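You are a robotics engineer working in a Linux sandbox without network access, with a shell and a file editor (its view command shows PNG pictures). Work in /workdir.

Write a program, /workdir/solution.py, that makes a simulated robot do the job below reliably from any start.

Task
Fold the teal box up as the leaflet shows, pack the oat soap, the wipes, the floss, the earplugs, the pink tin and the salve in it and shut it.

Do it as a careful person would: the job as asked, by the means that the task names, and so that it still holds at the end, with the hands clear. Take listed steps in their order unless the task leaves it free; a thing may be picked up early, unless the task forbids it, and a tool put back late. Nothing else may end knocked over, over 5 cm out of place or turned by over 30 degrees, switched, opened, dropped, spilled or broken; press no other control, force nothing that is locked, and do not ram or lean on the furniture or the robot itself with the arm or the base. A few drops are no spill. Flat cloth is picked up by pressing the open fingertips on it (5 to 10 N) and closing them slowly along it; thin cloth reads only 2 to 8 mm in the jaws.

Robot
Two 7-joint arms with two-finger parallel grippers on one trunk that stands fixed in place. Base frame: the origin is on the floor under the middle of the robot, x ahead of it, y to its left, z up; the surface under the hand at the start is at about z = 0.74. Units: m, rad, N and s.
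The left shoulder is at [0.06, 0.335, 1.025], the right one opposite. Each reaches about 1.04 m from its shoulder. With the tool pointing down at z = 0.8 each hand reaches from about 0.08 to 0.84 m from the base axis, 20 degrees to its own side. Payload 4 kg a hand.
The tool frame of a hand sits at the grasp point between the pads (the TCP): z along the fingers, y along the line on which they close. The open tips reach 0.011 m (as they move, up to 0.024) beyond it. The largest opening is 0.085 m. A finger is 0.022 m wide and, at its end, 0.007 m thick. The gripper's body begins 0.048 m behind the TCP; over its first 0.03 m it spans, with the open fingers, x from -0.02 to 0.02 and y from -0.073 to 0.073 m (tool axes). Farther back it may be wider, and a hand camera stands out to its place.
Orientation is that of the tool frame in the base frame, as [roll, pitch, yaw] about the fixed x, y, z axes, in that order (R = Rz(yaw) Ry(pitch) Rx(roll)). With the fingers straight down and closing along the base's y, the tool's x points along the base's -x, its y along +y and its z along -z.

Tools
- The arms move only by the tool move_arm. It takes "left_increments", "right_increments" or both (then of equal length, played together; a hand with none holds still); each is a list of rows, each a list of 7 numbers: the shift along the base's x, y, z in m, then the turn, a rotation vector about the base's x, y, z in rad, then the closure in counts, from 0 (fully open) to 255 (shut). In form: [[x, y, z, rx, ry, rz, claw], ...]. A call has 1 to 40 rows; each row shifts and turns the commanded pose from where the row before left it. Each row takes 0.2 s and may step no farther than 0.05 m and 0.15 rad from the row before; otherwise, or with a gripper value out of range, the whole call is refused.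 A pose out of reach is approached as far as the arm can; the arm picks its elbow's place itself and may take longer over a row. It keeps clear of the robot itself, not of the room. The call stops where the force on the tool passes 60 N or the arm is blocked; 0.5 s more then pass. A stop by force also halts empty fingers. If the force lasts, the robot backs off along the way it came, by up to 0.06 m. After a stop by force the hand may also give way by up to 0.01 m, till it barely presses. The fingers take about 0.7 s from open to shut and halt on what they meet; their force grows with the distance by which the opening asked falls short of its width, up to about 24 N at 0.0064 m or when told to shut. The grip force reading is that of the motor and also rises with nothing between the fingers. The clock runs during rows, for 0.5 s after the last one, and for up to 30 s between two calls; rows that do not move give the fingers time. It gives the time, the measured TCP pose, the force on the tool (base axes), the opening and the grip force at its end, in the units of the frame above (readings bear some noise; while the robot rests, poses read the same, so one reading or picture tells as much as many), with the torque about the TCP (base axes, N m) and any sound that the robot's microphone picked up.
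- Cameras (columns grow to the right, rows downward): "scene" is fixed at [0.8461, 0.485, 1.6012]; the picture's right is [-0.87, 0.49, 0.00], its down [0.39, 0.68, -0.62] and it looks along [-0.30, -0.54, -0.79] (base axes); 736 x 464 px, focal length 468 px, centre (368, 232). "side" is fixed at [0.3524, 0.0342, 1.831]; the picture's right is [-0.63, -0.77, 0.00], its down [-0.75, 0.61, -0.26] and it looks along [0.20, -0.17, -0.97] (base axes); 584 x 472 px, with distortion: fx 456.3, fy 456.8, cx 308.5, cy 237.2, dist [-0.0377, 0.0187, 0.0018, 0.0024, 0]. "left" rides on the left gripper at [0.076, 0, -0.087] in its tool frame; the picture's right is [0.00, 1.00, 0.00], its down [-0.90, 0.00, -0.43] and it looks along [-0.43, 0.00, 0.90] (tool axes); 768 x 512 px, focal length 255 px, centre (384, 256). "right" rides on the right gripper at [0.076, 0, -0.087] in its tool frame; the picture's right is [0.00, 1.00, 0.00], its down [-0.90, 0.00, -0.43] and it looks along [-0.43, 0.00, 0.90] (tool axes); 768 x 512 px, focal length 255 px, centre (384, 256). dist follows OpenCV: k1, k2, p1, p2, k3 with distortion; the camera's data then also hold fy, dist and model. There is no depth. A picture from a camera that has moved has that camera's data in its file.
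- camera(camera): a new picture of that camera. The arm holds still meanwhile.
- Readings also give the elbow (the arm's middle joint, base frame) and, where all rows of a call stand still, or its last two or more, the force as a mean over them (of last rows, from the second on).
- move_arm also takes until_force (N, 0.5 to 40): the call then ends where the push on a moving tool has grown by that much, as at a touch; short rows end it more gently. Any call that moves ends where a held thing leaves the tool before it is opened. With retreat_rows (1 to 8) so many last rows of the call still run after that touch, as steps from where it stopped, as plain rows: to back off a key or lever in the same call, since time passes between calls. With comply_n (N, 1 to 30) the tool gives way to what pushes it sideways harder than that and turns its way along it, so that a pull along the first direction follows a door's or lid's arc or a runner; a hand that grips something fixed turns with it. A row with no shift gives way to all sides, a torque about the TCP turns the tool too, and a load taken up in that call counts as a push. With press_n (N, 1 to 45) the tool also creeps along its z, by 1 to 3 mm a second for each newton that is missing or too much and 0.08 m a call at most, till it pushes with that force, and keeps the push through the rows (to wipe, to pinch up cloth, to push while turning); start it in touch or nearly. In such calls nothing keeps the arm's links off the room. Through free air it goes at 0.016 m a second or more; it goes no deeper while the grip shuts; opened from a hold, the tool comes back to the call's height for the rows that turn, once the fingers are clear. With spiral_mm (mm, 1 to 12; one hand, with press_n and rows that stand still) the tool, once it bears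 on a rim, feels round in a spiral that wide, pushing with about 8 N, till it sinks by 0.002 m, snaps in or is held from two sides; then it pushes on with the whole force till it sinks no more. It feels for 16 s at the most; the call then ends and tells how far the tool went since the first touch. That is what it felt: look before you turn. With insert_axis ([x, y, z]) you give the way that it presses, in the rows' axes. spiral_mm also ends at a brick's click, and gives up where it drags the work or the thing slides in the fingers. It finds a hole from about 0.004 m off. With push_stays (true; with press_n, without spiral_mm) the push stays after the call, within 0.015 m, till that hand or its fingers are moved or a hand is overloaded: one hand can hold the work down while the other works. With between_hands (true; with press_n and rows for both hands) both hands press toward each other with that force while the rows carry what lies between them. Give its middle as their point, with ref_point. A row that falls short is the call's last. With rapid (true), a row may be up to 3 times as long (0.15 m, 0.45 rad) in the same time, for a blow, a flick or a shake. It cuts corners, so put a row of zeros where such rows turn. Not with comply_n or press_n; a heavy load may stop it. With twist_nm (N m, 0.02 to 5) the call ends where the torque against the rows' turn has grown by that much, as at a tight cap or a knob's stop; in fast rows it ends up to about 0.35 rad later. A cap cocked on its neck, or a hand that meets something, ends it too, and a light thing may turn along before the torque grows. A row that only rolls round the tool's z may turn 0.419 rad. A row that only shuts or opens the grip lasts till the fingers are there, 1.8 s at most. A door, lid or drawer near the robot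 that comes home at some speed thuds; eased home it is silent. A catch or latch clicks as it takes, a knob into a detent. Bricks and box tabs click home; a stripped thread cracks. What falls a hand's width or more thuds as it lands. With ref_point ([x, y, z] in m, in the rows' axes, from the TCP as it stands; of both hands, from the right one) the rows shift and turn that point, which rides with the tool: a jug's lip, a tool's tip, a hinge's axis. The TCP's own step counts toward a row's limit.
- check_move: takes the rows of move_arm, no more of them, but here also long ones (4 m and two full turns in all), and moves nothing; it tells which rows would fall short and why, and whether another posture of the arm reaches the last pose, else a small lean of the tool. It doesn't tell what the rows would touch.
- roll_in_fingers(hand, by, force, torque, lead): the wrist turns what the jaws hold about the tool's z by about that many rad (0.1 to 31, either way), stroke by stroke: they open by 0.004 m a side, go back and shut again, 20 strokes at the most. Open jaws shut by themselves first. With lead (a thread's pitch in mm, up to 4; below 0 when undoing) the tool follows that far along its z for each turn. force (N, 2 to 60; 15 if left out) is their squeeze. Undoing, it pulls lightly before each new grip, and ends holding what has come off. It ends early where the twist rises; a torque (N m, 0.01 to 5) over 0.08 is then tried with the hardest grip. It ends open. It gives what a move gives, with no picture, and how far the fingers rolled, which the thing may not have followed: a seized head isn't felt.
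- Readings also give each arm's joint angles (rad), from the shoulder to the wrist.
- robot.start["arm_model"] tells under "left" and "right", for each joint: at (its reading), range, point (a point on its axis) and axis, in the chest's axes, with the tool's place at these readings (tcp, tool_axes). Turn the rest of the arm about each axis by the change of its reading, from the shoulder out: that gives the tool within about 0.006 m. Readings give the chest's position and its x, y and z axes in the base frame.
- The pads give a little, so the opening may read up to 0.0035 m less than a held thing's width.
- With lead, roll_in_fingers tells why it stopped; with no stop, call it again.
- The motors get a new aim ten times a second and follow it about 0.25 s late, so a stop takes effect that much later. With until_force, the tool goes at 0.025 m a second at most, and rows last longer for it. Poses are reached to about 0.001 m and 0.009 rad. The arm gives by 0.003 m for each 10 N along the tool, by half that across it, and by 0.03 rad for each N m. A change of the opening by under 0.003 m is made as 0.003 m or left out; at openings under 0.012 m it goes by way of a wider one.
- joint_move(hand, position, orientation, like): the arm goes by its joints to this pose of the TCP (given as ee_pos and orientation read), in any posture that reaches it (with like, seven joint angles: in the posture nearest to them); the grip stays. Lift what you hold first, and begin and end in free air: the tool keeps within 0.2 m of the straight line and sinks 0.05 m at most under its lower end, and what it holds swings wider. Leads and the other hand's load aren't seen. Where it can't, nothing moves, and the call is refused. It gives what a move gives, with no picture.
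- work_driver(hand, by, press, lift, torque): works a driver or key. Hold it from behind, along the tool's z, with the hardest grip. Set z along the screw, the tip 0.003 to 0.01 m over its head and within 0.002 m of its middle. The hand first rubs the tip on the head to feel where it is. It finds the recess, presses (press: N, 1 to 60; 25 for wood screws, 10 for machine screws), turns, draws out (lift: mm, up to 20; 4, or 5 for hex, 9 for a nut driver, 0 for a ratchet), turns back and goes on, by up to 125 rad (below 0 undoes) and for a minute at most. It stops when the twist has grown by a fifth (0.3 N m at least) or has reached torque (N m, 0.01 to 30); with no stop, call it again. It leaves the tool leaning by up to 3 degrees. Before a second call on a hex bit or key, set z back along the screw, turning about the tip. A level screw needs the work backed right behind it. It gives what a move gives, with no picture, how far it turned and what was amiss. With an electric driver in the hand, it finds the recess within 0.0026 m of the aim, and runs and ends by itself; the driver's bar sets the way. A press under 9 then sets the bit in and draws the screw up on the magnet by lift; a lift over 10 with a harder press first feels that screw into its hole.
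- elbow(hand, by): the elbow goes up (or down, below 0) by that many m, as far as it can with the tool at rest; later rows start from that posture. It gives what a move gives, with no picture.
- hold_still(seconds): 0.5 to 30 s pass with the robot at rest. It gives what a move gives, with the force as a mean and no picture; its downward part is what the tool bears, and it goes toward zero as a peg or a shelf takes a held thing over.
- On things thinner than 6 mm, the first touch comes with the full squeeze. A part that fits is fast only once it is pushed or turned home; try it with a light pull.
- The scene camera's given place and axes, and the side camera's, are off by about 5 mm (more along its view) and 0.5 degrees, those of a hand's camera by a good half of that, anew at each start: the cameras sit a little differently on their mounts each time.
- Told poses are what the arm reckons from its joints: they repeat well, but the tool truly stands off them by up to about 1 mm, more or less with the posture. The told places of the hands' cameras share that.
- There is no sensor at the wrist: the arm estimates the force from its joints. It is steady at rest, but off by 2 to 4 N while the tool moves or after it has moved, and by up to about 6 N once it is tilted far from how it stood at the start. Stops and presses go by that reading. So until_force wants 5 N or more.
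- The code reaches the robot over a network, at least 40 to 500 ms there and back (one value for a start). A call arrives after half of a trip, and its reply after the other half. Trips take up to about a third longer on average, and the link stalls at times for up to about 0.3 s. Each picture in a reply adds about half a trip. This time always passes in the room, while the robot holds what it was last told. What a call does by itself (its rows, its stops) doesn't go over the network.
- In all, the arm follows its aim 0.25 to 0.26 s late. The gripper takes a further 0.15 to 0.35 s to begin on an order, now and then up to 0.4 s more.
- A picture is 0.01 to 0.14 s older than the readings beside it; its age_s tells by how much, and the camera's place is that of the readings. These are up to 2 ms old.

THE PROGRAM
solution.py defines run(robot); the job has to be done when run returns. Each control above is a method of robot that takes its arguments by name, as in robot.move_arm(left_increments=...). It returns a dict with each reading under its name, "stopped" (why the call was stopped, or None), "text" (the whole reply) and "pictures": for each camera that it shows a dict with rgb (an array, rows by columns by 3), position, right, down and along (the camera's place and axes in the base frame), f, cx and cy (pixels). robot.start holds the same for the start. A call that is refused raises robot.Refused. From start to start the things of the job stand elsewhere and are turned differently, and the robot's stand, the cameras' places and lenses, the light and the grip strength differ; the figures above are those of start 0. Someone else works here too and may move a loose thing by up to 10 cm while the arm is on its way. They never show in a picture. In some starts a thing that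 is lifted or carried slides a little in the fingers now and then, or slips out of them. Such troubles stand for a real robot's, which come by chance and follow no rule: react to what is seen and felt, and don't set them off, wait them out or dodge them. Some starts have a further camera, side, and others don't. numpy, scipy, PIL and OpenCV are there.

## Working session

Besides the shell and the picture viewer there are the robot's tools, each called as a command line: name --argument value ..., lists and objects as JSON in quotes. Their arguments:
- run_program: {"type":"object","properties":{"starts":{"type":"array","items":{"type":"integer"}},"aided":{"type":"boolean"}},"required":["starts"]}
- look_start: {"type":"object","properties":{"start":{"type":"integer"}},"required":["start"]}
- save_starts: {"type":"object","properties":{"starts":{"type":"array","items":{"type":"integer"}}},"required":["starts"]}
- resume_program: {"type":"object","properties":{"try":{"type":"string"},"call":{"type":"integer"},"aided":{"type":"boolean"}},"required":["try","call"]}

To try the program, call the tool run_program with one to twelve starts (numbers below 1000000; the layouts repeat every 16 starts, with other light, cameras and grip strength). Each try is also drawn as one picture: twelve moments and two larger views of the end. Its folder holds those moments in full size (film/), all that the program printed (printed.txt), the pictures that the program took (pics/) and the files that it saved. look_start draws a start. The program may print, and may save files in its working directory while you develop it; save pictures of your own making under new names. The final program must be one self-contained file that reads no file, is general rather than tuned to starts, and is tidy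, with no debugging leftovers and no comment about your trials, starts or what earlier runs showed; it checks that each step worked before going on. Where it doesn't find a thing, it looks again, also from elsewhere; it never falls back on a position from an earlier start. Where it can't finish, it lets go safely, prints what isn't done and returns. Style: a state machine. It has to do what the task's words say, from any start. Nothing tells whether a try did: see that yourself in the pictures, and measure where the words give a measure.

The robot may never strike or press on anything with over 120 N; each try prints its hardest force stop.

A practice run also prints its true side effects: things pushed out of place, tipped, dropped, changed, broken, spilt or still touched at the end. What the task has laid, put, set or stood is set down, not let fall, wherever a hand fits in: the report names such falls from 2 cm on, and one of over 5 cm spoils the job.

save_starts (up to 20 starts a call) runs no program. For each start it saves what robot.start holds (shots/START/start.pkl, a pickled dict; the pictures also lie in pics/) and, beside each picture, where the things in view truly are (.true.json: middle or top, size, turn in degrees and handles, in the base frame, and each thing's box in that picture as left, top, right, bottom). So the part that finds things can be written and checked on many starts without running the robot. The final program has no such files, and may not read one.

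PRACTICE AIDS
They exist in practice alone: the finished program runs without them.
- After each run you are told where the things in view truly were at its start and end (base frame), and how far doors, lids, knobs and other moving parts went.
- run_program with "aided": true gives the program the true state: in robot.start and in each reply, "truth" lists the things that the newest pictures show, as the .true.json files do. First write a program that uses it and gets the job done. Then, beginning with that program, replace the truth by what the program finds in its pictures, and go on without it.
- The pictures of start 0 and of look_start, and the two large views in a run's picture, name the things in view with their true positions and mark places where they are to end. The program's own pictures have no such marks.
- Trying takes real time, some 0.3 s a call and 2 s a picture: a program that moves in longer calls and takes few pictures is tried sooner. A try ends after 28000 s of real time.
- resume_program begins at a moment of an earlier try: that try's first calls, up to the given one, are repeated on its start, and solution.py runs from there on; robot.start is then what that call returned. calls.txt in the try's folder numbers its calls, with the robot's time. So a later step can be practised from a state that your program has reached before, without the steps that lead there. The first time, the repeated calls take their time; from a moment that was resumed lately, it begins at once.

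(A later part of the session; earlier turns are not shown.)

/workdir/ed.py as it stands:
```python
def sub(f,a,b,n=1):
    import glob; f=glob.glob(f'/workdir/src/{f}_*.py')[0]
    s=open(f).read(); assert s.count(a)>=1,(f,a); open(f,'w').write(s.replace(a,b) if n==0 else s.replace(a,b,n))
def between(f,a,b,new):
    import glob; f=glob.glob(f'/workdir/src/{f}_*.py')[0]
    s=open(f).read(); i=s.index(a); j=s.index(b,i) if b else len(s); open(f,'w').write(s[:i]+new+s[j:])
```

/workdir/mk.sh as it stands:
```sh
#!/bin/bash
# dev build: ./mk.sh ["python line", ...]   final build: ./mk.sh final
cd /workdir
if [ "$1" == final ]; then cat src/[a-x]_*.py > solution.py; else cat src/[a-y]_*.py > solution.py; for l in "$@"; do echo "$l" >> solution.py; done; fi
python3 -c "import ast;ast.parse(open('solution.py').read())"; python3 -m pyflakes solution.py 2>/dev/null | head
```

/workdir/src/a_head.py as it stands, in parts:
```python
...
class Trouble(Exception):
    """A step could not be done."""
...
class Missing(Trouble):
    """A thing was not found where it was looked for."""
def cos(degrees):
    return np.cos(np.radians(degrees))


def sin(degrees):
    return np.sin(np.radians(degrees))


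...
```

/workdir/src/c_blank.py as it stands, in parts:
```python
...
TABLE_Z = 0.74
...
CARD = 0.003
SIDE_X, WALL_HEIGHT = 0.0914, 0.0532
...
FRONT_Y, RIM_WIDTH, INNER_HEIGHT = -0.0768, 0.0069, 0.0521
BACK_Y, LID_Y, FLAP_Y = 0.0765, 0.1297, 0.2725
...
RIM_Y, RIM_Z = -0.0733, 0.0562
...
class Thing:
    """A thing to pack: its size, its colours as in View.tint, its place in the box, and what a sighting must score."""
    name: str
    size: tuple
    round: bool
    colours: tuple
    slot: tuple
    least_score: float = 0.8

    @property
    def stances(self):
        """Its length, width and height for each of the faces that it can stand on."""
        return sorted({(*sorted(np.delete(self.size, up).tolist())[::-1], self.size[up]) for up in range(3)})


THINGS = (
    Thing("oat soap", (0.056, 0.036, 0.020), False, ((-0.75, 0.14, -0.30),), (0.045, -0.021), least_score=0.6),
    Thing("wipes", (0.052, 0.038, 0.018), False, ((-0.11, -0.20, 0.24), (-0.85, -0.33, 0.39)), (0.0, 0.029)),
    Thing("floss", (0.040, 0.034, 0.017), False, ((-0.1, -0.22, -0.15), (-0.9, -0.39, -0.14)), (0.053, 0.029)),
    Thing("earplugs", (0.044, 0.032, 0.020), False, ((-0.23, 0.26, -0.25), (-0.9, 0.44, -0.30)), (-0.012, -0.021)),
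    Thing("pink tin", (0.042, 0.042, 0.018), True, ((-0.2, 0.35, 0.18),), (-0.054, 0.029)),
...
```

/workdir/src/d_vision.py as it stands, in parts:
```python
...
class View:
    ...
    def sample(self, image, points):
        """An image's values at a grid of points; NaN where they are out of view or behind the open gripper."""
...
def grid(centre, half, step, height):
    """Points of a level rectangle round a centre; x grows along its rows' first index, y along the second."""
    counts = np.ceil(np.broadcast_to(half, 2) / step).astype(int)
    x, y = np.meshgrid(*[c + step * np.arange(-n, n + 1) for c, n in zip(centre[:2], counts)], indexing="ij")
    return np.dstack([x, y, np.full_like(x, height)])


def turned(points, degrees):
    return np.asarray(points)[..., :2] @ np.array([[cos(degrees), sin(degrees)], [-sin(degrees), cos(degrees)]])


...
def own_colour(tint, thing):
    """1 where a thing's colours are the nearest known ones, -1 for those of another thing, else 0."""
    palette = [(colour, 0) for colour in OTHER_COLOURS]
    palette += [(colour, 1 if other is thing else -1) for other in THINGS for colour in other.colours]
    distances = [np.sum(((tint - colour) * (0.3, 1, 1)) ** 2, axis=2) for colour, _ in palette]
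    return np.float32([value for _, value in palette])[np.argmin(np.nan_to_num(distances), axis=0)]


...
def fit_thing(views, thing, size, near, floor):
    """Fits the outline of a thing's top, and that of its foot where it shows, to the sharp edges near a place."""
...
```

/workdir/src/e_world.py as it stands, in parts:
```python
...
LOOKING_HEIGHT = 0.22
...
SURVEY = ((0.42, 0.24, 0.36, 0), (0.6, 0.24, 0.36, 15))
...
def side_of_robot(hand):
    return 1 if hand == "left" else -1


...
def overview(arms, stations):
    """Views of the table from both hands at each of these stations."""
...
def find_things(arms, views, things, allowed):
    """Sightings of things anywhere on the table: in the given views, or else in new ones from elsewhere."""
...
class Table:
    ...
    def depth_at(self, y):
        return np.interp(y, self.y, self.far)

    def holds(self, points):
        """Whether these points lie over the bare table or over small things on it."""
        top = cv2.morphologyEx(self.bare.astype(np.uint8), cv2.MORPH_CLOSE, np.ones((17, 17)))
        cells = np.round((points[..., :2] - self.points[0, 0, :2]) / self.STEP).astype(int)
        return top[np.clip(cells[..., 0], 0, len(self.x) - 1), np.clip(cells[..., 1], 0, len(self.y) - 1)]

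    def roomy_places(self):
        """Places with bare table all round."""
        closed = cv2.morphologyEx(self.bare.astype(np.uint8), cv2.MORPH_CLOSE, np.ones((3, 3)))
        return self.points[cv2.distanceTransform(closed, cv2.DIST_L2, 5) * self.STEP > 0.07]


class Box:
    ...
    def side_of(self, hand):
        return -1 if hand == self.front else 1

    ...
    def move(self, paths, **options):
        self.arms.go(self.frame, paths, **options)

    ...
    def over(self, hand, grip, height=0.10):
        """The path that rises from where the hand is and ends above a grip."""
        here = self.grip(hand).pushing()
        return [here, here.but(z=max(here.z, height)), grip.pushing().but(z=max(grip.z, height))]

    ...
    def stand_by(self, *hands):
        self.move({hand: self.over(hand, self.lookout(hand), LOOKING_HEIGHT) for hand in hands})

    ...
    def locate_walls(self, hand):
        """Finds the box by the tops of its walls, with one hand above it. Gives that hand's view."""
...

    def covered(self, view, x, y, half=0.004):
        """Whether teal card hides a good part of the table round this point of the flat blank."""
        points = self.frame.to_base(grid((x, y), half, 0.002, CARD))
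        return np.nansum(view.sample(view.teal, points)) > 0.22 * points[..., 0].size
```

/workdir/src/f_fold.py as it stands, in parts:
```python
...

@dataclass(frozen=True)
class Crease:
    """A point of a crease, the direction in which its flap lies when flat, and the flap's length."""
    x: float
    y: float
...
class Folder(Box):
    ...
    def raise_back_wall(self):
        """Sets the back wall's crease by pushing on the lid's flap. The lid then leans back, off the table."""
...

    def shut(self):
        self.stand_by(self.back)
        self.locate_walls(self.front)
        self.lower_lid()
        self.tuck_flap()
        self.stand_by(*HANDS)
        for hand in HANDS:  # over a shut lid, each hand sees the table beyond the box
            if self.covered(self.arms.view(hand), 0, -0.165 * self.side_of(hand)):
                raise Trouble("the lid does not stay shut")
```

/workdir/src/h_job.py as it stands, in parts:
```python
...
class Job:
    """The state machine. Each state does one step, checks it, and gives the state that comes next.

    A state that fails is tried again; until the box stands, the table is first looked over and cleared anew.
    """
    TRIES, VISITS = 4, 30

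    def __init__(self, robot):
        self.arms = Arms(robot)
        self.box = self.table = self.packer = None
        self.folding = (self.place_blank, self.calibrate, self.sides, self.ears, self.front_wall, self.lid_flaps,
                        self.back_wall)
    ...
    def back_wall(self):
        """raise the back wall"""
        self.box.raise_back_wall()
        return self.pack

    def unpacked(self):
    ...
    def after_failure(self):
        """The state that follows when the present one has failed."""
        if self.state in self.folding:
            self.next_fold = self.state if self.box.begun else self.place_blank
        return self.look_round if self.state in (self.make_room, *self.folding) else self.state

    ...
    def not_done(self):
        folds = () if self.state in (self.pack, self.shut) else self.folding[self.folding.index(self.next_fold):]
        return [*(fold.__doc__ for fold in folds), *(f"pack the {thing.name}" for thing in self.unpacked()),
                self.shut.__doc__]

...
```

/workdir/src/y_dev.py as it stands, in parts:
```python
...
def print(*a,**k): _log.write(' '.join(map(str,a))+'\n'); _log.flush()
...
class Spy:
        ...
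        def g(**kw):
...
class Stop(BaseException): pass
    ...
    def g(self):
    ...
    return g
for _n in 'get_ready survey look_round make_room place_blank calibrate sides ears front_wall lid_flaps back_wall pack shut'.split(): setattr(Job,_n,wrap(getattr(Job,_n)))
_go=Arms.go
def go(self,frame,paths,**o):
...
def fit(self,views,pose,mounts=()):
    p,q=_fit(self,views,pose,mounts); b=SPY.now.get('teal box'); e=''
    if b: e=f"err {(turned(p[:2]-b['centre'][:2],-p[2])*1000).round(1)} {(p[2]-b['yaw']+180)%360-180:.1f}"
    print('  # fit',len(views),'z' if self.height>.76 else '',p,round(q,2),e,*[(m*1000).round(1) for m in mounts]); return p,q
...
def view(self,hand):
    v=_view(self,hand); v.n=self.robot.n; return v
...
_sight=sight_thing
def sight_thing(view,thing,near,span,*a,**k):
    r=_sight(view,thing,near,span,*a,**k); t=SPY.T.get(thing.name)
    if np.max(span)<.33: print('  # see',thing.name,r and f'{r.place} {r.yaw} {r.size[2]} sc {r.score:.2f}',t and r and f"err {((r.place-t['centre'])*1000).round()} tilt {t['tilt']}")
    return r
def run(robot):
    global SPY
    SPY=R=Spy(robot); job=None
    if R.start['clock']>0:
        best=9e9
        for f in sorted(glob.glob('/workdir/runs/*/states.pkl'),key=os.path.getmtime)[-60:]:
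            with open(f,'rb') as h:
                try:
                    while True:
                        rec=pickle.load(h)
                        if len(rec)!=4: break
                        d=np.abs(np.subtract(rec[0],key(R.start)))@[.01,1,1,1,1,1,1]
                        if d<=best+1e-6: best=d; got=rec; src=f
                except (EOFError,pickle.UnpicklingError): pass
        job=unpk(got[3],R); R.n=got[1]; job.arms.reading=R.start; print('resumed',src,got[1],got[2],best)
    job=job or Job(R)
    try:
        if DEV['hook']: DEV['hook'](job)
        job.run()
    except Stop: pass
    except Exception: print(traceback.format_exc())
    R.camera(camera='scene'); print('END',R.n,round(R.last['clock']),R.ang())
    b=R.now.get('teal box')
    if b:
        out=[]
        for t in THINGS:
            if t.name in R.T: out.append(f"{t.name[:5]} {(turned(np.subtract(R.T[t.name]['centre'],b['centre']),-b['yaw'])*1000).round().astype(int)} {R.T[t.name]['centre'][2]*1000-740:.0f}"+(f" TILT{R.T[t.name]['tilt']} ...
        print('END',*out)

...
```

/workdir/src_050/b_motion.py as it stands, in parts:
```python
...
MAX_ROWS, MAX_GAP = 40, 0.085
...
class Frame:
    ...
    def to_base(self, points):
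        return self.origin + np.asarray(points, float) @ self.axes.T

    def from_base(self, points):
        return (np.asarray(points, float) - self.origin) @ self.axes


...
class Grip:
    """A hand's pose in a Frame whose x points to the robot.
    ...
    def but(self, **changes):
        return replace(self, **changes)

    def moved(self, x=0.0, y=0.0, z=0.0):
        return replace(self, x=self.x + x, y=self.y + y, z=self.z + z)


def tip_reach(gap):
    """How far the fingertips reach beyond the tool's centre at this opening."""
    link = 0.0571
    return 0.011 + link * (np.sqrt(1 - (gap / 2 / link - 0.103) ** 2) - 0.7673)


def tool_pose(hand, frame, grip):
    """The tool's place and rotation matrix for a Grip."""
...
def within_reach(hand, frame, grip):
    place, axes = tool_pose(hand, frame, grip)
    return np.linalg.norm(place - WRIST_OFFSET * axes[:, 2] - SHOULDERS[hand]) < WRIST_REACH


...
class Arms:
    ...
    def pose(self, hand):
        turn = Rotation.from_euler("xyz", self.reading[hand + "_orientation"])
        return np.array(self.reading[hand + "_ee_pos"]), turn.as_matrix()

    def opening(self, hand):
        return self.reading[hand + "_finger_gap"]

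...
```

```bash
cd /workdir && ./ll | grep -A1 'DROP\|Trace\|Error' | grep -v '^--'; cat cv.py; ./ll | grep '^=='
```

```text
The DROP oat soap at [0.033 -0.062 0.076] -> [0.039 -0.05 0.021] yaw -5.0 tilt 90
 200 carry:11 l e[0 1 1] F[0 0 1] g50 (527,086) 178 fw=90 iw=87 llw=89 lf=50 rfe=90 rlw=88 wt=92
The DROP wipes at [-0.043 -0.083 0.074] -> [-0.059 -0.129 0.009] yaw 174.0 tilt 180
 222 carry:11 l e[0 0 1] F[0 0 1] g50 (527,086) 178 fw=90 iw=87 lfe=90 llw=89 lf=50 rlw=88 wt=92
The DROP floss at [0.053 0.029 0.036] -> [0.053 0.029 0.011] yaw 179.0 tilt 0
 244 carry:11 l e[1 -1 1] F[0 0 -1] g50 (527,086) 178 llw=89 lf=50 rbe=90 rfe=90 rlw=88 rs=91 wt=92
The DROP earplugs at [-0.06 0.165 0.175] -> [-0.023 0.089 0.028] yaw -67.0 tilt 80
 266 carry:11 r e[-1 0 1] F[0 0 -1] g50 (527,086) 178 bw=27 fw=90 lbe=89 llw=88 lf=50 rlw=88 wt=92
import cv2,glob,numpy as np,sys
# cv.py RUN calls(comma) [x0 x1 y0 y1] [ncols] [idx]: montage of dev pictures c<call>.jpg -> v/a.png
a=sys.argv; run=sorted(glob.glob(f'runs/{int(a[1]):03d}_*'))[int(a[8]) if len(a)>8 else 0]
al=sorted(int(f.split('/c')[-1][:-4]) for f in glob.glob(run+'/c*.jpg'))
ns=eval(f'al[{a[2]}]') if ':' in a[2] else [min(al,key=lambda n:abs(n-int(k))) for k in a[2].split(',')]
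x0,x1,y0,y1=map(int,a[3:7]) if len(a)>6 else (0,768,0,512); nc=int(a[7]) if len(a)>7 else min(len(ns),3)
k=min(1400/nc/(x1-x0),3); w,h=int((x1-x0)*k),int((y1-y0)*k); ims=[]
for n in ns:
    im=cv2.resize(cv2.imread(f'{run}/c{n}.jpg')[y0:y1,x0:x1],None,fx=k,fy=k,interpolation=cv2.INTER_CUBIC if k>1 else cv2.INTER_AREA)[:h,:w]
    o=np.zeros((h,w,3),np.uint8); o[:im.shape[0],:im.shape[1]]=im; cv2.putText(o,str(n),(4,16),0,.6,(0,0,255),2); ims.append(o)
while len(ims)%nc: ims.append(ims[0]*0)
cv2.imwrite('v/a.png',np.vstack([np.hstack(ims[i:i+nc]) for i in range(0,len(ims),nc)])); print(ns)
== pack call 186 t 369 (527,086) 178 llw=89 lf=50 rbe=90 rfe=90 rlw=88 rs=91 wt=92
== pack call 208 t 396 (527,086) 178 llw=89 lf=50 rbe=90 rfe=90 rlw=88 rs=91 wt=92
== pack call 230 t 423 (527,086) 178 fw=90 iw=87 llw=89 lf=50 rlw=88 rs=91 wt=92
== pack call 252 t 454 (527,086) 178 bw=31 lbe=89 llw=89 lf=50 rbe=90 rlw=88 rs=91
```

```bash
cd /workdir && python3 cv.py 53 205,207,227,229,271,273 234 534 30 280 3; ./ll | grep 'see\|JUMP\|Gave' | cut -c1-140
```

```text
[204, 204, 226, 226, 270, 275]
 # see oat soap [0.579 0.385 0.75] 117 0.02 sc 0.85 err [0. 0. 0.] tilt 0
 # see oat soap [0.58 0.385 0.75] 120 0.02 sc 0.81 err [1. 0. 0.] tilt 0
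 >> JUMP 198 oat soap [0.496 0.148 0.818] [0.491 0.137 0.761] -12.0 -5.0 tilt 90 d [0.08 0.36]
 # see oat soap [0.4904 0.1366 0.758] 171 0.036 sc 0.91 err [-1. -0. -3.] tilt 90
 # see wipes [0.685 0.424 0.749] 105 0.018 sc 1.38 err [1. -1. 0.] tilt 0
 # see wipes [0.685 0.425 0.749] 105 0.018 sc 1.37 err [1. 0. 0.] tilt 0
 >> JUMP 220 wipes [0.571 0.167 0.817] [0.592 0.212 0.749] 156.0 174.0 tilt 180 d [0.1 0.44]
 # see wipes [0.5933 0.2116 0.749] 174 0.018 sc 1.46 err [1. -0. 0.] tilt 180
 # see floss [0.487 0.482 0.7485] 99 0.017 sc 1.18 err [1. 0. 1.] tilt 0
 # see floss [0.487 0.481 0.7485] 99 0.017 sc 1.30 err [1. -1. 1.] tilt 0
 >> JUMP 242 floss [0.473 0.059 0.78] [0.473 0.058 0.751] 177.0 179.0 tilt 0 d [0.05 0.31]
 # see floss [0.4738 0.0583 0.7485] 0 0.017 sc 1.26 err [1. 0. -2.] tilt 0
 # see earplugs [0.625 -0.2863 0.75] 99 0.02 sc 1.35 err [0. 2. 0.] tilt 0
 # see earplugs [0.624 -0.2873 0.75] 99 0.02 sc 1.38 err [-1. 1. 0.] tilt 0
 >> JUMP 264 earplugs [0.582 -0.082 0.917] [0.547 -0.005 0.768] -40.0 -67.0 tilt 80 d [0.35 0.19]
 # see earplugs [0.5436 0.0018 0.756] 99 0.032 sc 1.11 err [-3. 7. -12.] tilt 80
Gave up trying to pack the things. Not done: pack the pink tin; pack the salve; shut the lid.
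```

View /workdir/v/a.png

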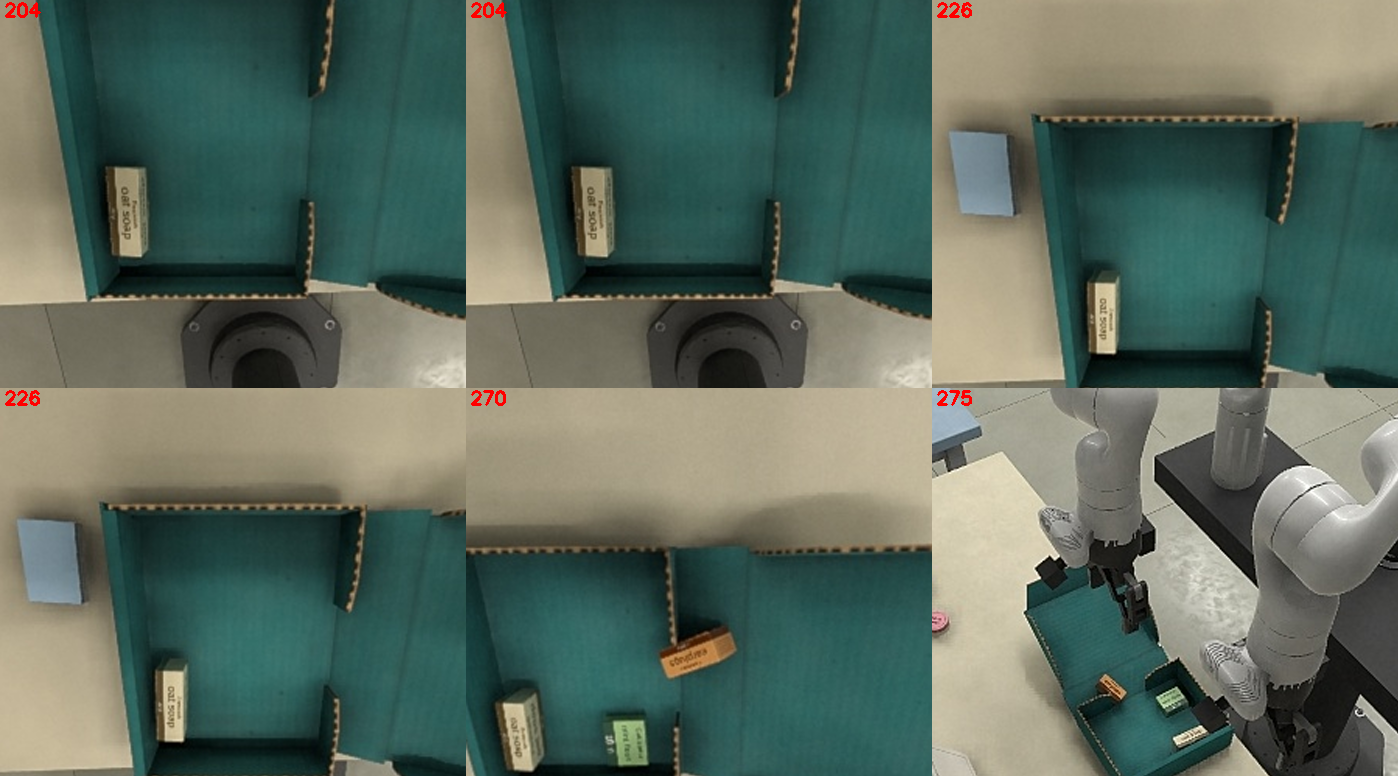

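```bash
cd /workdir && cat > src/g_pack.py <<'EOF'

# ---------------------------------------------------------------- moving the things

CARRYING_HEIGHT, STRIDE = 0.028, 0.03
TIP_OVERLAP = 0.012


def hand_hull(gap):
    """Points on the underside of a hand and its camera, and between its fingertips, in tool axes."""
    tip, half = tip_reach(gap), gap / 2
    profile = [(0.011, 0, tip), (0.011, half + 0.006, tip), (0.012, half + 0.015, tip - 0.024),
               (0.02, half + 0.033, -0.03), (0.02, 0.073, -0.05)]
    fingers = np.vstack([np.linspace(first, last, 6) for first, last in zip(profile, profile[1:])])
    behind = [((0.088, 0.022, -0.08), (0.097, 0.022, -0.11)), ((-0.058, 0.015, -0.08), (-0.058, 0.015, -0.13)),
              ((0.07, 0.045, -0.14), (-0.04, 0.04, -0.16))]
    points = np.vstack([*(fingers * (x, 1, 1) for x in (-1, 0, 1)), *(np.linspace(*ends, 4) for ends in behind)])
    return np.vstack([points, points * (1, -1, 1)])


@dataclass(frozen=True)
class Grasp:
    """A way to take a thing.

    width: what the jaws close on; rise: how far above the thing's foot the fingertips are;
    fit_to_pack: the hand is upright and closes across the width of a thing that lies level.
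    """
    hand: str
    grip: Grip
    width: float
    rise: float
    fit_to_pack: bool


class Packer:
    """Finds the things, moves them out of the way and packs them."""

    def __init__(self, box, table, sightings):
        self.box, self.arms, self.table, self.sightings = box, box.arms, table, sightings
        self.packed, self.held = set(), None
        self.regrips_left = dict.fromkeys(THINGS, 2)

    def local(self, place):
        return self.box.frame.from_base(place)

    def by_box(self, place, margin):
        """Whether a place is within a margin of the box and its open lid, once they stand off the table."""
        x, y, _ = self.local(place)
        return self.box.begun and abs(x) < SIDE_X + margin and FRONT_Y - margin < y < FLAP_Y + margin

    def in_box(self, thing):
        x, y, _ = self.local(self.sightings[thing].place)
        return abs(x) < SIDE_X and FRONT_Y < y < BACK_Y

    def obstacle_heights(self, points, but):
        """How high the leaflet, the box and the other things stand under these points."""
        heights = np.clip(2 * (points[:, 0] - self.table.depth_at(points[:, 1])), 0, None)
        for thing, sighting in self.sightings.items():
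            if thing is not but:
                outside = np.abs(turned(points - sighting.place, -sighting.yaw)) - np.divide(sighting.size[:2], 2)
                heights = np.maximum(heights, (outside < 0.002).all(axis=1) * sighting.top)
        return np.maximum(heights, self.box.heights(points))

    def floors(self, place):
        """The heights at which a thing may lie at a place: by the box it may lean on a wall or lie on another."""
        if not self.by_box(place, 0.02):
            return [0.0]
        return open_box_floor(self.local(place)[1]) + np.array([0, 0.01, 0.02])

    def may_lie(self, thing):
        """A test for the places where this thing may be: on the table or in the box, but not where another one is."""
        others = cKDTree([seen.place for other, seen in self.sightings.items() if other is not thing])
        return lambda points: self.table.holds(points) * (others.query(points)[0] > 0.016)

    def look_from_two_sides(self, thing, hand, height, span):
        last = self.sightings[thing].place
        x, y, _ = self.local(last)
        if self.by_box(last, 0.15):
            height = max(height, LOOKING_HEIGHT)
        views = []
        for aside in np.multiply((0.35, -0.35), height * self.box.side_of(hand)):
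            stations = [Grip(x + 0.05 + height * sin(lean), y + aside, height, lean_x=lean, gap=MAX_GAP)
                        for lean in (0, 15, 30)]
            station = next((grip for grip in stations if within_reach(hand, self.box.frame, grip)), stations[-1])
            self.box.go(hand, *([] if views else self.box.over(hand, station, LOOKING_HEIGHT)), station)
            views.append(self.arms.view(hand))
        return sight_thing(views, thing, last, span, self.may_lie(thing), thing.stances, self.floors)

    def look_for(self, thing):
        """Looks where the thing was last, then farther round, then all over the table. Gives the hand that saw it."""
        for height, span in ((0.13, 0.11), (0.25, 0.25), (0.13, 0.05)):
            hand = "left" if self.sightings[thing].place[1] > 0 else "right"
            self.box.stand_by(self.box.other(hand))
            seen = self.look_from_two_sides(thing, hand, height, span)
            if seen:
                self.sightings[thing] = seen
                return hand
            if height > LOOKING_HEIGHT:
                self.sightings.update(find_things(self.arms, overview(self.arms, SURVEY), [thing], self.may_lie(thing)))
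        raise Missing(f"cannot see the {thing.name}")

    def still_there(self, thing, view):
        """A new sighting of a thing that lies about where it was thought to, or None."""
        last = self.sightings[thing]
        seen = sight_thing([view], thing, last.place, 0.01, self.may_lie(thing), [last.size], lambda _: [last.foot])
        return seen if seen and np.linalg.norm(seen.place - last.place) < 0.015 else None

    def grasps(self, thing, hand):
        """The ways to take a thing, each with its awkwardness. lean is along the pads, cant across them."""
        sighting, frame = self.sightings[thing], self.box.frame
        x, y, _ = self.local(sighting.place)
        disc = thing.round and sighting.size == thing.size
        for turn in range(0, 360, 15 if disc else 90):
            heading = (frame.yaw if disc else sighting.yaw) + turn
            spin = (side_of_robot(hand) * (heading - frame.yaw)) % 360
            if not 70 <= spin <= 290:
                continue
            along, across = ([cos(angle), sin(angle)] @ frame.axes[:2, :2] for angle in (heading, heading + 90))
            crosswise = not disc and turn % 180 != 0
            width = sighting.size[0 if crosswise else 1]
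            for lean, cant, shift, room in product((0, -10, 10, -20, 20, -30, 30), (0, -6, 6, -12, 12),
                                                   (0, -0.008, 0.008), (0.024, 0.009)):
                rise = max(sighting.size[2] - TIP_OVERLAP - width / 2 * sin(abs(cant)), 0.005)
                grip = Grip(x, y, sighting.foot + rise, spin, *(lean * along + cant * across), width + room)
                plain = not (lean or crosswise or shift) and abs(cant) < 10 and sighting.foot < 2 * CARD
                awkward = abs(lean) + 3 * abs(cant) + 25 * crosswise + 2000 * abs(shift) + 15 * (room < 0.02)
                yield awkward + abs(spin - 180) / 50, Grasp(hand, grip.moved(*shift * along), width, rise, plain)

    def hull(self, hand, grip):
        place, axes = tool_pose(hand, self.box.frame, grip)
        return place + hand_hull(grip.gap) @ axes.T

    def depths(self, points, thing):
        """How deep these points lie in anything but this thing."""
        return self.obstacle_heights(points, thing) - (points[:, 2] - TABLE_Z)

    def plan_grasp(self, thing, hand):
        """The plainest grasp that the arm reaches and that keeps the hand clear of everything else."""
        best, least = None, np.inf
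        for awkward, grasp in sorted(self.grasps(thing, hand), key=lambda option: option[0]):
            if awkward >= least:
                break
            if all(within_reach(hand, self.box.frame, grasp.grip.moved(z=up)) for up in (0, 0.05)):
                cost = awkward + 30 * np.sum(self.depths(self.hull(hand, grasp.grip), thing) > 0)
                if cost < least:
                    best, least = grasp, cost
        if not best:
            raise Trouble(f"cannot reach the {thing.name}")
        return best

    def pick(self, thing, hand):
        """Takes the thing, after a last look from right above it. Gives the grasp."""
        seen, grasp = self.sightings[thing], self.plan_grasp(thing, hand)
        hover = grasp.grip.but(z=seen.top + 0.035, gap=MAX_GAP)
        hover = hover.moved(z=max(self.depths(self.hull(hand, hover), thing).max() + 0.01, 0))
        hemmed_in = self.by_box(seen.place, 0.08)
        self.box.go(hand, *self.box.over(hand, hover, LOOKING_HEIGHT if hemmed_in else 0.06), hover)
        again = self.still_there(thing, self.arms.view(hand))
        if not again:
            raise Trouble(f"cannot see the {thing.name} in the same place as before")
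        grasp = replace(grasp, grip=grasp.grip.moved(*(again.place - seen.place) @ self.box.frame.axes / 2))
        self.box.go(hand, grasp.grip.but(z=hover.z if hemmed_in else seen.top + 0.008))
        if not self.arms.move(self.box.frame, {hand: [grasp.grip]}, until_force=12):
            short = self.box.grip(hand).z - grasp.grip.z
            if short > TIP_OVERLAP / 2:
                raise Trouble(f"the fingers do not get round the {thing.name}")
            grasp = replace(grasp, grip=grasp.grip.moved(z=short), rise=grasp.rise + short)
        self.box.go(hand, grasp.grip.but(gap=0))
        if abs(self.arms.opening(hand) - grasp.width) > 0.007:
            raise Trouble(f"did not get hold of the {thing.name}")
        self.held = thing, grasp, self.box.frame
        return grasp

    def way_to(self, thing, grasp, goal):
        """The straight way for a held thing, no higher than it and the hand need to clear what is below."""
        start, goal = grasp.grip.but(z=grasp.rise, gap=grasp.width), goal.but(gap=grasp.width)
        count = int(max(np.hypot(goal.x - start.x, goal.y - start.y) / STRIDE, abs(goal.spin - start.spin) / 6)) + 2
        path = [Grip(*values) for values in np.linspace(astuple(start), astuple(goal.but(z=start.z)), count)]
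        lifts = []
        for grip in path:
            underside = self.box.frame.to_base(grid((grip.x, grip.y), 0.035, 0.007, 0).reshape(-1, 3))
            lifts.append(self.depths(np.vstack([self.hull(grasp.hand, grip), underside]), thing).max() + 0.012)
        lifts = np.maximum(maximum_filter1d(lifts, 3), CARRYING_HEIGHT)
        slope = STRIDE * np.abs(np.subtract.outer(range(count), range(count)))
        path = [grip.moved(z=lift) for grip, lift in zip(path, np.max(lifts - slope, axis=1))]
        return [*path, path[-1], goal.moved(z=CARRYING_HEIGHT)]

    def carry(self, thing, grasp, path):
        """Carries the held thing. Wherever that ends, it is to be looked for under the hand."""
        try:
            self.box.go(grasp.hand, *[grip.but(gap=0) for grip in path], step=1.5 * STRIDE, carrying=True)
        finally:
            last, tool = self.sightings[thing], self.arms.pose(grasp.hand)[0]
            foot = TABLE_Z + self.floors(tool)[0]
            self.sightings[thing] = replace(last, place=np.array([*tool[:2], foot + last.size[2] / 2]))
        if self.arms.opening(grasp.hand) < grasp.width - 0.01:
            raise Trouble(f"the {thing.name} slipped out of the jaws")

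    def set_down(self, thing, grasp, goal):
        """Carries the held thing to a grip, lowers it till it is there or touches, and lets go of it."""
        hand = grasp.hand
        self.carry(thing, grasp, self.way_to(thing, grasp, goal))
        if not self.arms.move(self.box.frame, {hand: [goal.but(gap=0)]}, carrying=True, until_force=12):
            goal = self.box.grip(hand)
        if self.arms.opening(hand) < grasp.width - 0.01:
            raise Trouble(f"the {thing.name} slipped out of the jaws")
        opened = goal.but(gap=self.arms.opening(hand) + 0.008)
        self.box.go(hand, opened)
        self.held = None
        self.box.go(hand, opened.but(z=0.075))

    def put_back(self):
        """Sets a thing that is still in a hand down where it was taken."""
        if self.held:
            (thing, grasp, frame), self.held = self.held, None
            if self.arms.opening(grasp.hand) > grasp.width - 0.01:
                x, y, _ = self.local(frame.to_base([grasp.grip.x, grasp.grip.y, 0]))
                self.set_down(thing, replace(grasp, grip=self.box.grip(grasp.hand)), grasp.grip.but(x=x, y=y))

    def park(self, thing, grasp, is_free):
        """Sets the held thing down at the nearest roomy place for which is_free holds."""
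        here = self.sightings[thing].place
        places = self.table.roomy_places()
        fine = is_free(places) & (places[:, 0] < 0.70) & (places[:, 1] * side_of_robot(grasp.hand) > 0.12)
        fine &= self.table.depth_at(places[:, 1]) - places[:, 0] > 0.10
        for other, sighting in self.sightings.items():
            fine &= (np.linalg.norm(places - sighting.place, axis=1) > 0.095) | (other is thing)
        if not fine.any():
            raise Trouble(f"there is no room for the {thing.name}")
        x, y, _ = self.local(places[fine][np.argmin(np.linalg.norm(places[fine] - here, axis=1))])
        self.set_down(thing, grasp, grasp.grip.but(x=x, y=y, z=grasp.rise))

    def away_from_box(self, places):
        x, y, _ = self.local(places).T
        return (np.abs(x) > 0.2) | (y < -0.2) | (y > 0.36)

    def pack(self, thing):
        """Puts the thing in its place in the box, or first where it can be taken as that needs.

        A thing that fell into the box is taken up again and set down properly, if the fingers get round it.
        """
        try:
            hand = self.look_for(thing)
        except Missing:
            if not self.by_box(self.sightings[thing].place, 0):
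                raise
            print(f"The {thing.name} left the hand over the box and cannot be seen on the table: taken as packed.")
            self.packed.add(thing)
            return
        if self.in_box(thing):
            if not self.regrips_left[thing]:
                self.packed.add(thing)
                return
            self.regrips_left[thing] -= 1
        grasp = self.pick(thing, hand)
        if not grasp.fit_to_pack:
            self.park(thing, grasp, self.away_from_box)
            return
        x, y = thing.slot
        self.set_down(thing, grasp, Grip(x, y, CARD + grasp.rise, lean_y=-5 * np.sign(y)))
        self.regrips_left[thing] = 0
        seen = self.still_there(thing, self.box.locate_walls(hand))
        if seen:
            self.sightings[thing] = seen
            self.packed.add(thing)
EOF
python3 - <<'EOF'
from ed import *
sub('c','''

@dataclass(frozen=True)
class Thing:''','''

def open_box_floor(y):
    """The height of the box's floor, and of the back wall and lid that slope up from it while the box is packed."""
    return CARD + 0.62 * np.clip(y - BACK_Y, 0, None)


@dataclass(frozen=True)
class Thing:''')
sub('d','''    size: tuple
    score: float
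''','''    size: tuple
    score: float

    @property
    def top(self):
        return self.place[2] - TABLE_Z + self.size[2] / 2

    @property
    def foot(self):
        return self.top - self.size[2]
''')
between('d','def sight_thing(',None,'''def sight_thing(views, thing, near, span, allowed, sizes=None, floors=lambda place: [0.0]):
    """The best sighting of a thing within span of a place, or None. allowed tells where it may lie.

    sizes lists the ways in which it may stand, floors the heights at which it may do so at a place. The one that
    accounts for the most edges is taken.
    """
    height = TABLE_Z + floors(near)[0] + thing.size[2]
    points = grid(near, np.add(span, 0.02), 0.002, height)
    colour = sum(own_colour(view.sample(view.tint, points), thing) for view in views) / len(views)
    response = (cv2.blur(colour, (19, 19)) - 1.5 * cv2.blur(np.maximum(colour, 0), (49, 49))) * allowed(points)
    places = [np.array([near[0], near[1], height])]
    for _ in range(3):
        row, column = np.unravel_index(response.argmax(), response.shape)
        if response[row, column] > 0.04 and np.linalg.norm(points[row, column] - places[0]) > 0.008:
            places.append(points[row, column])
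        cv2.circle(response, (int(column), int(row)), 20, 0, -1)
    fits = [fit_thing(views, thing, size, place, TABLE_Z + floor)
            for place in places for size in sizes or [thing.size] for floor in floors(place)]
    return max((fit for fit in fits if fit.score > thing.least_score and allowed(fit.place)),
               key=lambda fit: (fit.score - 0.5) * sum(fit.size[:2]), default=None)
''')
sub('e','''    def covered(self''','''    def heights(self, points):
        """How high the box with its open lid stands under these points, once its folding has begun."""
        x, y, _ = self.frame.from_base(points).T
        x = np.abs(x)
        rims = np.interp(y, (0.075, 0.2), (RIM_Z, 0.155)) * (x < 0.096) * (y > -0.082) * (y < 0.275)
        hollow = (x < 0.087) & (y > -0.067) & (y < 0.069) | (y > 0) & (y < 0.22) & (x < np.where(y < 0.08, 0.03, 0.078))
        return np.where(hollow, open_box_floor(y), rims) * self.begun

    def covered(self''')
sub('h','''    def shut(self):
''','''    def find_box(self):
        """find the box anew"""
        self.box.stand_by(self.box.back)
        self.box.locate_walls(self.box.front)
        return self.pack

    def shut(self):
''')
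sub('h','''        if self.state in self.folding:
''','''        if self.state == self.pack:
            return self.find_box
        if self.state in self.folding:
''')
sub('h','folds = () if self.state in (self.pack, self.shut) else self.folding[self.folding.index(self.next_fold):]','folds = self.folding[self.folding.index(self.next_fold):] if self.next_fold else ()')
sub('h','''        self.box.raise_back_wall()
''','''        self.box.raise_back_wall()
        self.next_fold = None
''')
sub('h','A state that fails is tried again; until the box stands, the table is first looked over and cleared anew.','A state that fails is tried again after a fresh look, as something may have moved.')
sub('y',"back_wall pack shut'","back_wall pack find_box shut'")
sub('y',"job.arms.reading=R.start;","job.arms.reading=R.start; job.packer and job.packer.__dict__.setdefault('regrips_left',dict.fromkeys(THINGS,2));")
sub('y',"{r.size[2]} sc","{r.size[2]} f{r.foot:.3f} sc")
EOF
cat >> src/y_dev.py <<'EOF'
_plan=Packer.plan_grasp
def plan(self,thing,hand):
    import time; t=time.time(); g=_plan(self,thing,hand)
    print('  # plan',thing.name,hand,np.round(astuple(g.grip)[:7],3),'w',g.width,'fit',g.fit_to_pack,'clash',np.sum(self.depths(self.hull(hand,g.grip),thing)>0),f'{time.time()-t:.1f}s'); return g
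Packer.plan_grasp=plan
EOF
./mk.sh "DEV['drop']={'oat soap':-.012,'wipes':0.008,'floss':-.06,'earplugs':.09,'pink tin':.02,'salve':-.005}"; python3 lint.py | grep -v 'unused local'
cat > lp <<'EOF'
#!/bin/bash
cd /workdir; ./ll $1 | grep -E '^####|DROP|Trace|Error|# plan|^Failed|^Gave|^The|^END|stopped|# see|JUMP.*teal' | awk '/# see/{k=$3$4; if(k==p && !/None/ )next; p=k} !/# see/{p=""} {print}' | sed 's/^Failed to [^:]*:/!/; s/; the commanded.*//; s/the force on the tool changed.*/FORCE/' | cut -c1-135
EOF
chmod +x lp
```

```text
unused globals ['run', 'warnings']
undefined SPY top
undefined self top
undefined SPY fit
undefined SPY sight_thing
undefined SPY run
undefined SPY carry
unused methods ['__getattr__', 'persistent_id']
unused attrs set()
```

resume_program --try "runs/052_start27" --call 186 --aided true

```text
start 27: the program ran to its end; ended at 862 s after 339 calls; force stops 0; side effects: mini salve was dropped, not set down; oat soap was let fall 5 cm into its place; salve was let fall 10 cm into its place; picture: runs/054_start27/film.png
truly, at the start (base frame, m): teal box middle [0.553, 0.138, 0.741], turned 169.0 degrees; oat soap middle [0.579, 0.385, 0.75], turned -61.0 degrees; teal box inside top [0.553, 0.137, 0.743], turned 169.0 degrees; wipes middle [0.684, 0.425, 0.749], turned 105.0 degrees; floss middle [0.486, 0.482, 0.748], turned 98.0 degrees; earplugs middle [0.718, -0.15, 0.75], turned -82.0 degrees; pink tin middle [0.72, -0.292, 0.749], turned 131.0 degrees; salve middle [0.711, -0.382, 0.749], turned -178.0 degrees; teal box inner wall middle [0.585, 0.298, 0.741], turned to -0.0 degrees (shut 90.0, open 0.0); teal box lid middle [0.514, -0.059, 0.741], turned to 0.0 degrees (shut 90.0, open 0.0); teal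 box wall top middle [0.579, 0.269, 0.741], turned to -0.0 degrees (shut 90.0, open 0.0); teal box lid flap middle [0.496, -0.151, 0.741], turned to 0.0 degrees (shut 90.0, open 0.0); teal box left lid wing middle [0.619, -0.083, 0.741], turned to 0.0 degrees (shut 90.0, open 0.0); teal box right front ear middle [0.458, 0.262, 0.741], turned to -0.0 degrees (shut 90.0, open 0.0); teal box front wall middle [0.573, 0.24, 0.741], turned to -0.0 degrees (shut 90.0, open 0.0); teal box back wall middle [0.533, 0.037, 0.741], turned to -0.0 degrees (shut 90.0, open 0.0)
truly, at the end (base frame, m): teal box middle [0.527, 0.089, 0.741], turned 178.0 degrees; oat soap middle [0.484, 0.113, 0.761], turned -3.0 degrees; teal box inside top [0.526, 0.087, 0.743], turned 178.0 degrees; wipes middle [0.524, 0.059, 0.752], turned 178.0 degrees; floss middle [0.473, 0.062, 0.751], turned 178.0 degrees; earplugs middle [0.539, 0.113, 0.759], turned -1.0 degrees; pink tin middle [0.581, 0.058, 0.752], turned 130.0 degrees; salve middle [0.58, 0.112, 0.76], turned 168.0 degrees; teal box lid flap middle [0.517, -0.179, 0.829], turned to 50.1 degrees (shut 90.0, open 0.0); teal box right lid wing middle [0.432, -0.098, 0.805], turned to 88.3 degrees (shut 90.0, open 0.0); teal box wall top middle [0.529, 0.162, 0.794], turned to 91.9 degrees (shut 90.0, open 0.0); teal box right side middle [0.436, 0.092, 0.768], turned to 91.2 degrees (shut 90.0, open 0.0); teal box lid middle [0.52, -0.105, 0.785], turned to -1.2 degrees (shut 90.0, open 0.0); teal box right back ear middle [0.462, 0.018, 0.767], turned to 89.5 degrees (shut 90.0, open 0.0); teal box inner wall middle [0.529, 0.159, 0.768], turned to 87.3 degrees (shut 90.0, open 0.0); teal box front wall middle [0.529, 0.166, 0.768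], turned to 89.5 degrees (shut 90.0, open 0.0)
truly, parts that move: teal box inner wall turns from 90 (shut) to 0 (open) degrees: -0 at the start, -0 to 87.3 on the way, 87.3 at the end; teal box lid turns from 90 (shut) to 0 (open) degrees: 0 at the start, -1.2 to 0 on the way, -1.2 at the end; teal box wall top turns from 90 (shut) to 0 (open) degrees: -0 at the start, -0 to 92 on the way, 91.9 at the end; teal box lid flap turns from 90 (shut) to 0 (open) degrees: 0 at the start, 0 to 50.4 on the way, 50.1 at the end; teal box left lid wing turns from 90 (shut) to 0 (open) degrees: 0 at the start, 0 to 88.6 on the way, 88 at the end; teal box right front ear turns from 90 (shut) to 0 (open) degrees: -0 at the start, -0 to -0 on the way, -0 at the end; teal box front wall turns from 90 (shut) to 0 (open) degrees: -0 at the start, -0 to 89.5 on the way, 89.5 at the end; teal box back wall turns from 90 (shut) to 0 (open) degrees: -0 at the start, -0 to 31.6 on the way, 20.9 at the end
```

```bash
cd /workdir && ./lp
```

```text
#### runs/054_start27
 # see oat soap [0.579 0.385 0.75] 117 0.02 f0.000 sc 0.82 err [0. 0. 0.] tilt 0
 # plan oat soap left [-0.039 -0.302 0.008 119.321 -0. 0. 0.06] w 0.036 fit True clash 0 0.0s
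 # see oat soap [0.58 0.385 0.75] 120 0.02 f0.000 sc 0.82 err [1. 0. 0.] tilt 0
The DROP oat soap at [0.033 -0.062 0.076] -> [0.04 -0.047 0.021] yaw -8.0 tilt 90
! injected slip
 # see oat soap [0.4901 0.1358 0.761] 174 0.036 f0.003 sc 0.96 err [0. 2. 0.] tilt 90
 # plan oat soap left [0.042 -0.048 0.024 266.336 -5.988 0.383 0.065] w 0.056 fit False clash 0 0.1s
 # see oat soap [0.4901 0.1348 0.761] 171 0.036 f0.003 sc 0.93 err [0. 1. 0.] tilt 90
 # plan oat soap left [0.042 -0.202 0.024 173.336 -0. 0. 0.044] w 0.02 fit True clash 0 0.0s
 # see oat soap [0.4953 0.2898 0.758] 171 0.036 f0.000 sc 0.70 err [0. 1. 0.] tilt 90
 # see wipes [0.685 0.424 0.749] 105 0.018 f0.000 sc 1.37 err [1. -1. 0.] tilt 0
 # plan wipes left [-0.143 -0.344 0.006 107.336 -0. 0. 0.062] w 0.038 fit True clash 0 0.0s
 # see wipes [0.685 0.425 0.749] 102 0.018 f0.000 sc 1.38 err [1. 0. 0.] tilt 0
The DROP wipes at [-0.043 -0.082 0.074] -> [-0.061 -0.118 0.009] yaw -177.0 tilt 180
! injected slip
 # see wipes [0.5951 0.2014 0.749] 3 0.018 f0.000 sc 1.44 err [1. -1. 0.] tilt 180
 # plan wipes left [-0.062 -0.119 0.006 95.339 -0. 0. 0.076] w 0.052 fit False clash 0 0.0s
 # see wipes [0.5951 0.2014 0.749] 3 0.018 f0.000 sc 1.42 err [1. -1. 0.] tilt 180
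 # see wipes [0.5955 0.2849 0.749] 3 0.018 f0.000 sc 1.46 err [1. -0. 0.] tilt 180
 # plan wipes left [-0.059 -0.202 0.006 185.339 0. -0. 0.062] w 0.038 fit True clash 0 0.0s
 # see wipes [0.5955 0.2849 0.749] 3 0.018 f0.000 sc 1.44 err [1. -0. 0.] tilt 180
 # see wipes [0.5269 0.0562 0.752] 177 0.018 f0.003 sc 1.50 err [2. 0. 0.] tilt 180
 # see floss [0.487 0.483 0.7485] 99 0.017 f0.000 sc 1.17 err [1. 1. 1.] tilt 0
 # plan floss left [0.059 -0.395 0.005 101.353 -0. 0. 0.058] w 0.034 fit True clash 0 0.0s
 # see floss [0.487 0.482 0.7485] 99 0.017 f0.000 sc 1.29 err [1. 0. 1.] tilt 0
The DROP floss at [0.053 0.029 0.036] -> [0.054 0.03 0.011] yaw 177.0 tilt 0
! injected slip
 # see floss [0.477 0.0582 0.7515] 177 0.017 f0.003 sc 1.36 err [2. 0. 1.] tilt 0
 # plan floss left [0.059 0.03 0.008 179.318 9.857 -12.118 0.043] w 0.034 fit False clash 2 0.3s
 # see floss [0.476 0.0592 0.7515] 177 0.017 f0.003 sc 0.95 err [1. 1. 1.] tilt 0
 # see floss [0.502 0.2903 0.7485] 174 0.017 f0.000 sc 1.34 err [0. 0. 1.] tilt 0
 # plan floss left [0.035 -0.203 0.005 176.318 -0. 0. 0.058] w 0.034 fit True clash 0 0.0s
 # see floss [0.502 0.2903 0.7485] 177 0.017 f0.000 sc 1.35 err [0. 0. 1.] tilt 0
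 # see floss [0.4757 0.0597 0.7515] 177 0.017 f0.003 sc 1.04 err [2. -0. 1.] tilt 0
 # see earplugs [0.624 -0.2863 0.75] 99 0.02 f0.000 sc 1.33 err [-1. 2. 0.] tilt 0
 # plan earplugs right [-0.11 0.368 0.008 258.528 -0. 0. 0.056] w 0.032 fit True clash 0 0.0s
 # see earplugs [0.624 -0.2863 0.75] 99 0.02 f0.000 sc 1.38 err [-1. 2. 0.] tilt 0
The DROP earplugs at [-0.059 0.164 0.175] -> [-0.029 0.093 0.03] yaw -34.0 tilt 68
! injected slip
 # see earplugs [0.5583 -0.0093 0.7826] 150 0.032 f0.027 sc 0.85 err [3. -1. 13.] tilt 68
 # plan earplugs right [-0.032 0.094 0.044 117.549 5.32 -2.775 0.053] w 0.044 fit False clash 0 0.1s
 # see earplugs [0.5583 0.0047 0.7826] 138 0.032 f0.027 sc 1.11 err [3. 13. 13.] tilt 68
! did not get hold of the earplugs
 # see earplugs [0.5433 0.0077 0.7597] 144 0.032 f0.004 sc 1.31 err [0. 6. -4.] tilt 77
 # plan earplugs right [-0.013 0.074 0.024 213.403 -0. 0. 0.044] w 0.02 fit False clash 0 0.0s
 # see earplugs [0.5413 0.0087 0.7597] 144 0.032 f0.004 sc 1.30 err [-2. 7. -4.] tilt 77
 # see earplugs [0.5558 -0.2828 0.756] 144 0.032 f0.000 sc 1.33 err [-0. 1. 0.] tilt 90
 # plan earplugs right [-0.045 0.368 0.02 213.403 -0. 0. 0.044] w 0.02 fit True clash 0 0.0s
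 # see earplugs [0.5558 -0.2828 0.756] 144 0.032 f0.000 sc 1.30 err [-0. 1. 0.] tilt 90
 # see earplugs [0.5417 0.1083 0.759] 177 0.032 f0.003 sc 1.47 err [1. -1. 0.] tilt 90
 # see pink tin [0.72 -0.29 0.749] 0 0.018 f0.000 sc 1.46 err [0. 2. 0.] tilt 0
 # plan pink tin right [-0.208 0.368 0.006 180. 0. -0. 0.066] w 0.042 fit True clash 0 0.0s
 # see pink tin [0.719 -0.291 0.749] 0 0.018 f0.000 sc 1.38 err [-1. 1. 0.] tilt 0
The DROP pink tin at [-0.084 0.095 0.138] -> [-0.086 0.095 0.019] yaw 133.0 tilt 18
! injected slip
 # see pink tin [0.6097 -0.0097 0.7634] 0 0.018 f0.014 sc 1.39 err [-0. 1. 4.] tilt 18
 # plan pink tin right [-0.086 0.095 0.019 255. -5.796 -1.553 0.066] w 0.042 fit False clash 10 1.1s
 # see pink tin [0.6097 -0.0127 0.7634] 0 0.018 f0.014 sc 1.33 err [-0. -2. 4.] tilt 18
 # plan pink tin right [-0.094 0.359 0.006 180. 0. -0. 0.066] w 0.042 fit True clash 0 0.0s
 # see pink tin [0.6068 -0.2752 0.749] 0 0.018 f0.000 sc 1.34 err [-0. -0. 0.] tilt 0
 # see salve [0.711 -0.382 0.749] 0 0.018 f0.000 sc 1.45 err [0. 0. 0.] tilt 0
 # plan salve right [-0.201 0.465 0.006 180. 0. -0. 0.058] w 0.034 fit True clash 0 0.0s
 # see salve [0.713 -0.382 0.749] 0 0.018 f0.000 sc 1.40 err [2. 0. 0.] tilt 0
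The DROP salve at [-0.085 0.069 0.12] -> [-0.053 -0.026 0.02] yaw 173.0 tilt 92
! injected slip
 # see salve None None
! a hand did not get where it was sent: out of reach
 # see salve None None
! a hand did not get where it was sent: out of reach
 # see salve None None
! a hand did not get where it was sent: out of reach
Gave up trying to pack the things. Not done: slide the blank to where it is folded; work out from several views of the blank how the ha
END 525 861 (527,089) 178 fw=90 iw=87 l=-1 lf=50 rbe=90 rlw=88 rs=91 wt=92
END oat s [44 -22] 21 TILT90 wipes [2 30] 12 TILT180 floss [53 29] 11 earpl [-11 -24] 19 TILT90 pink [-55 29] 12 salve [-52 -25] 20 TIL
```

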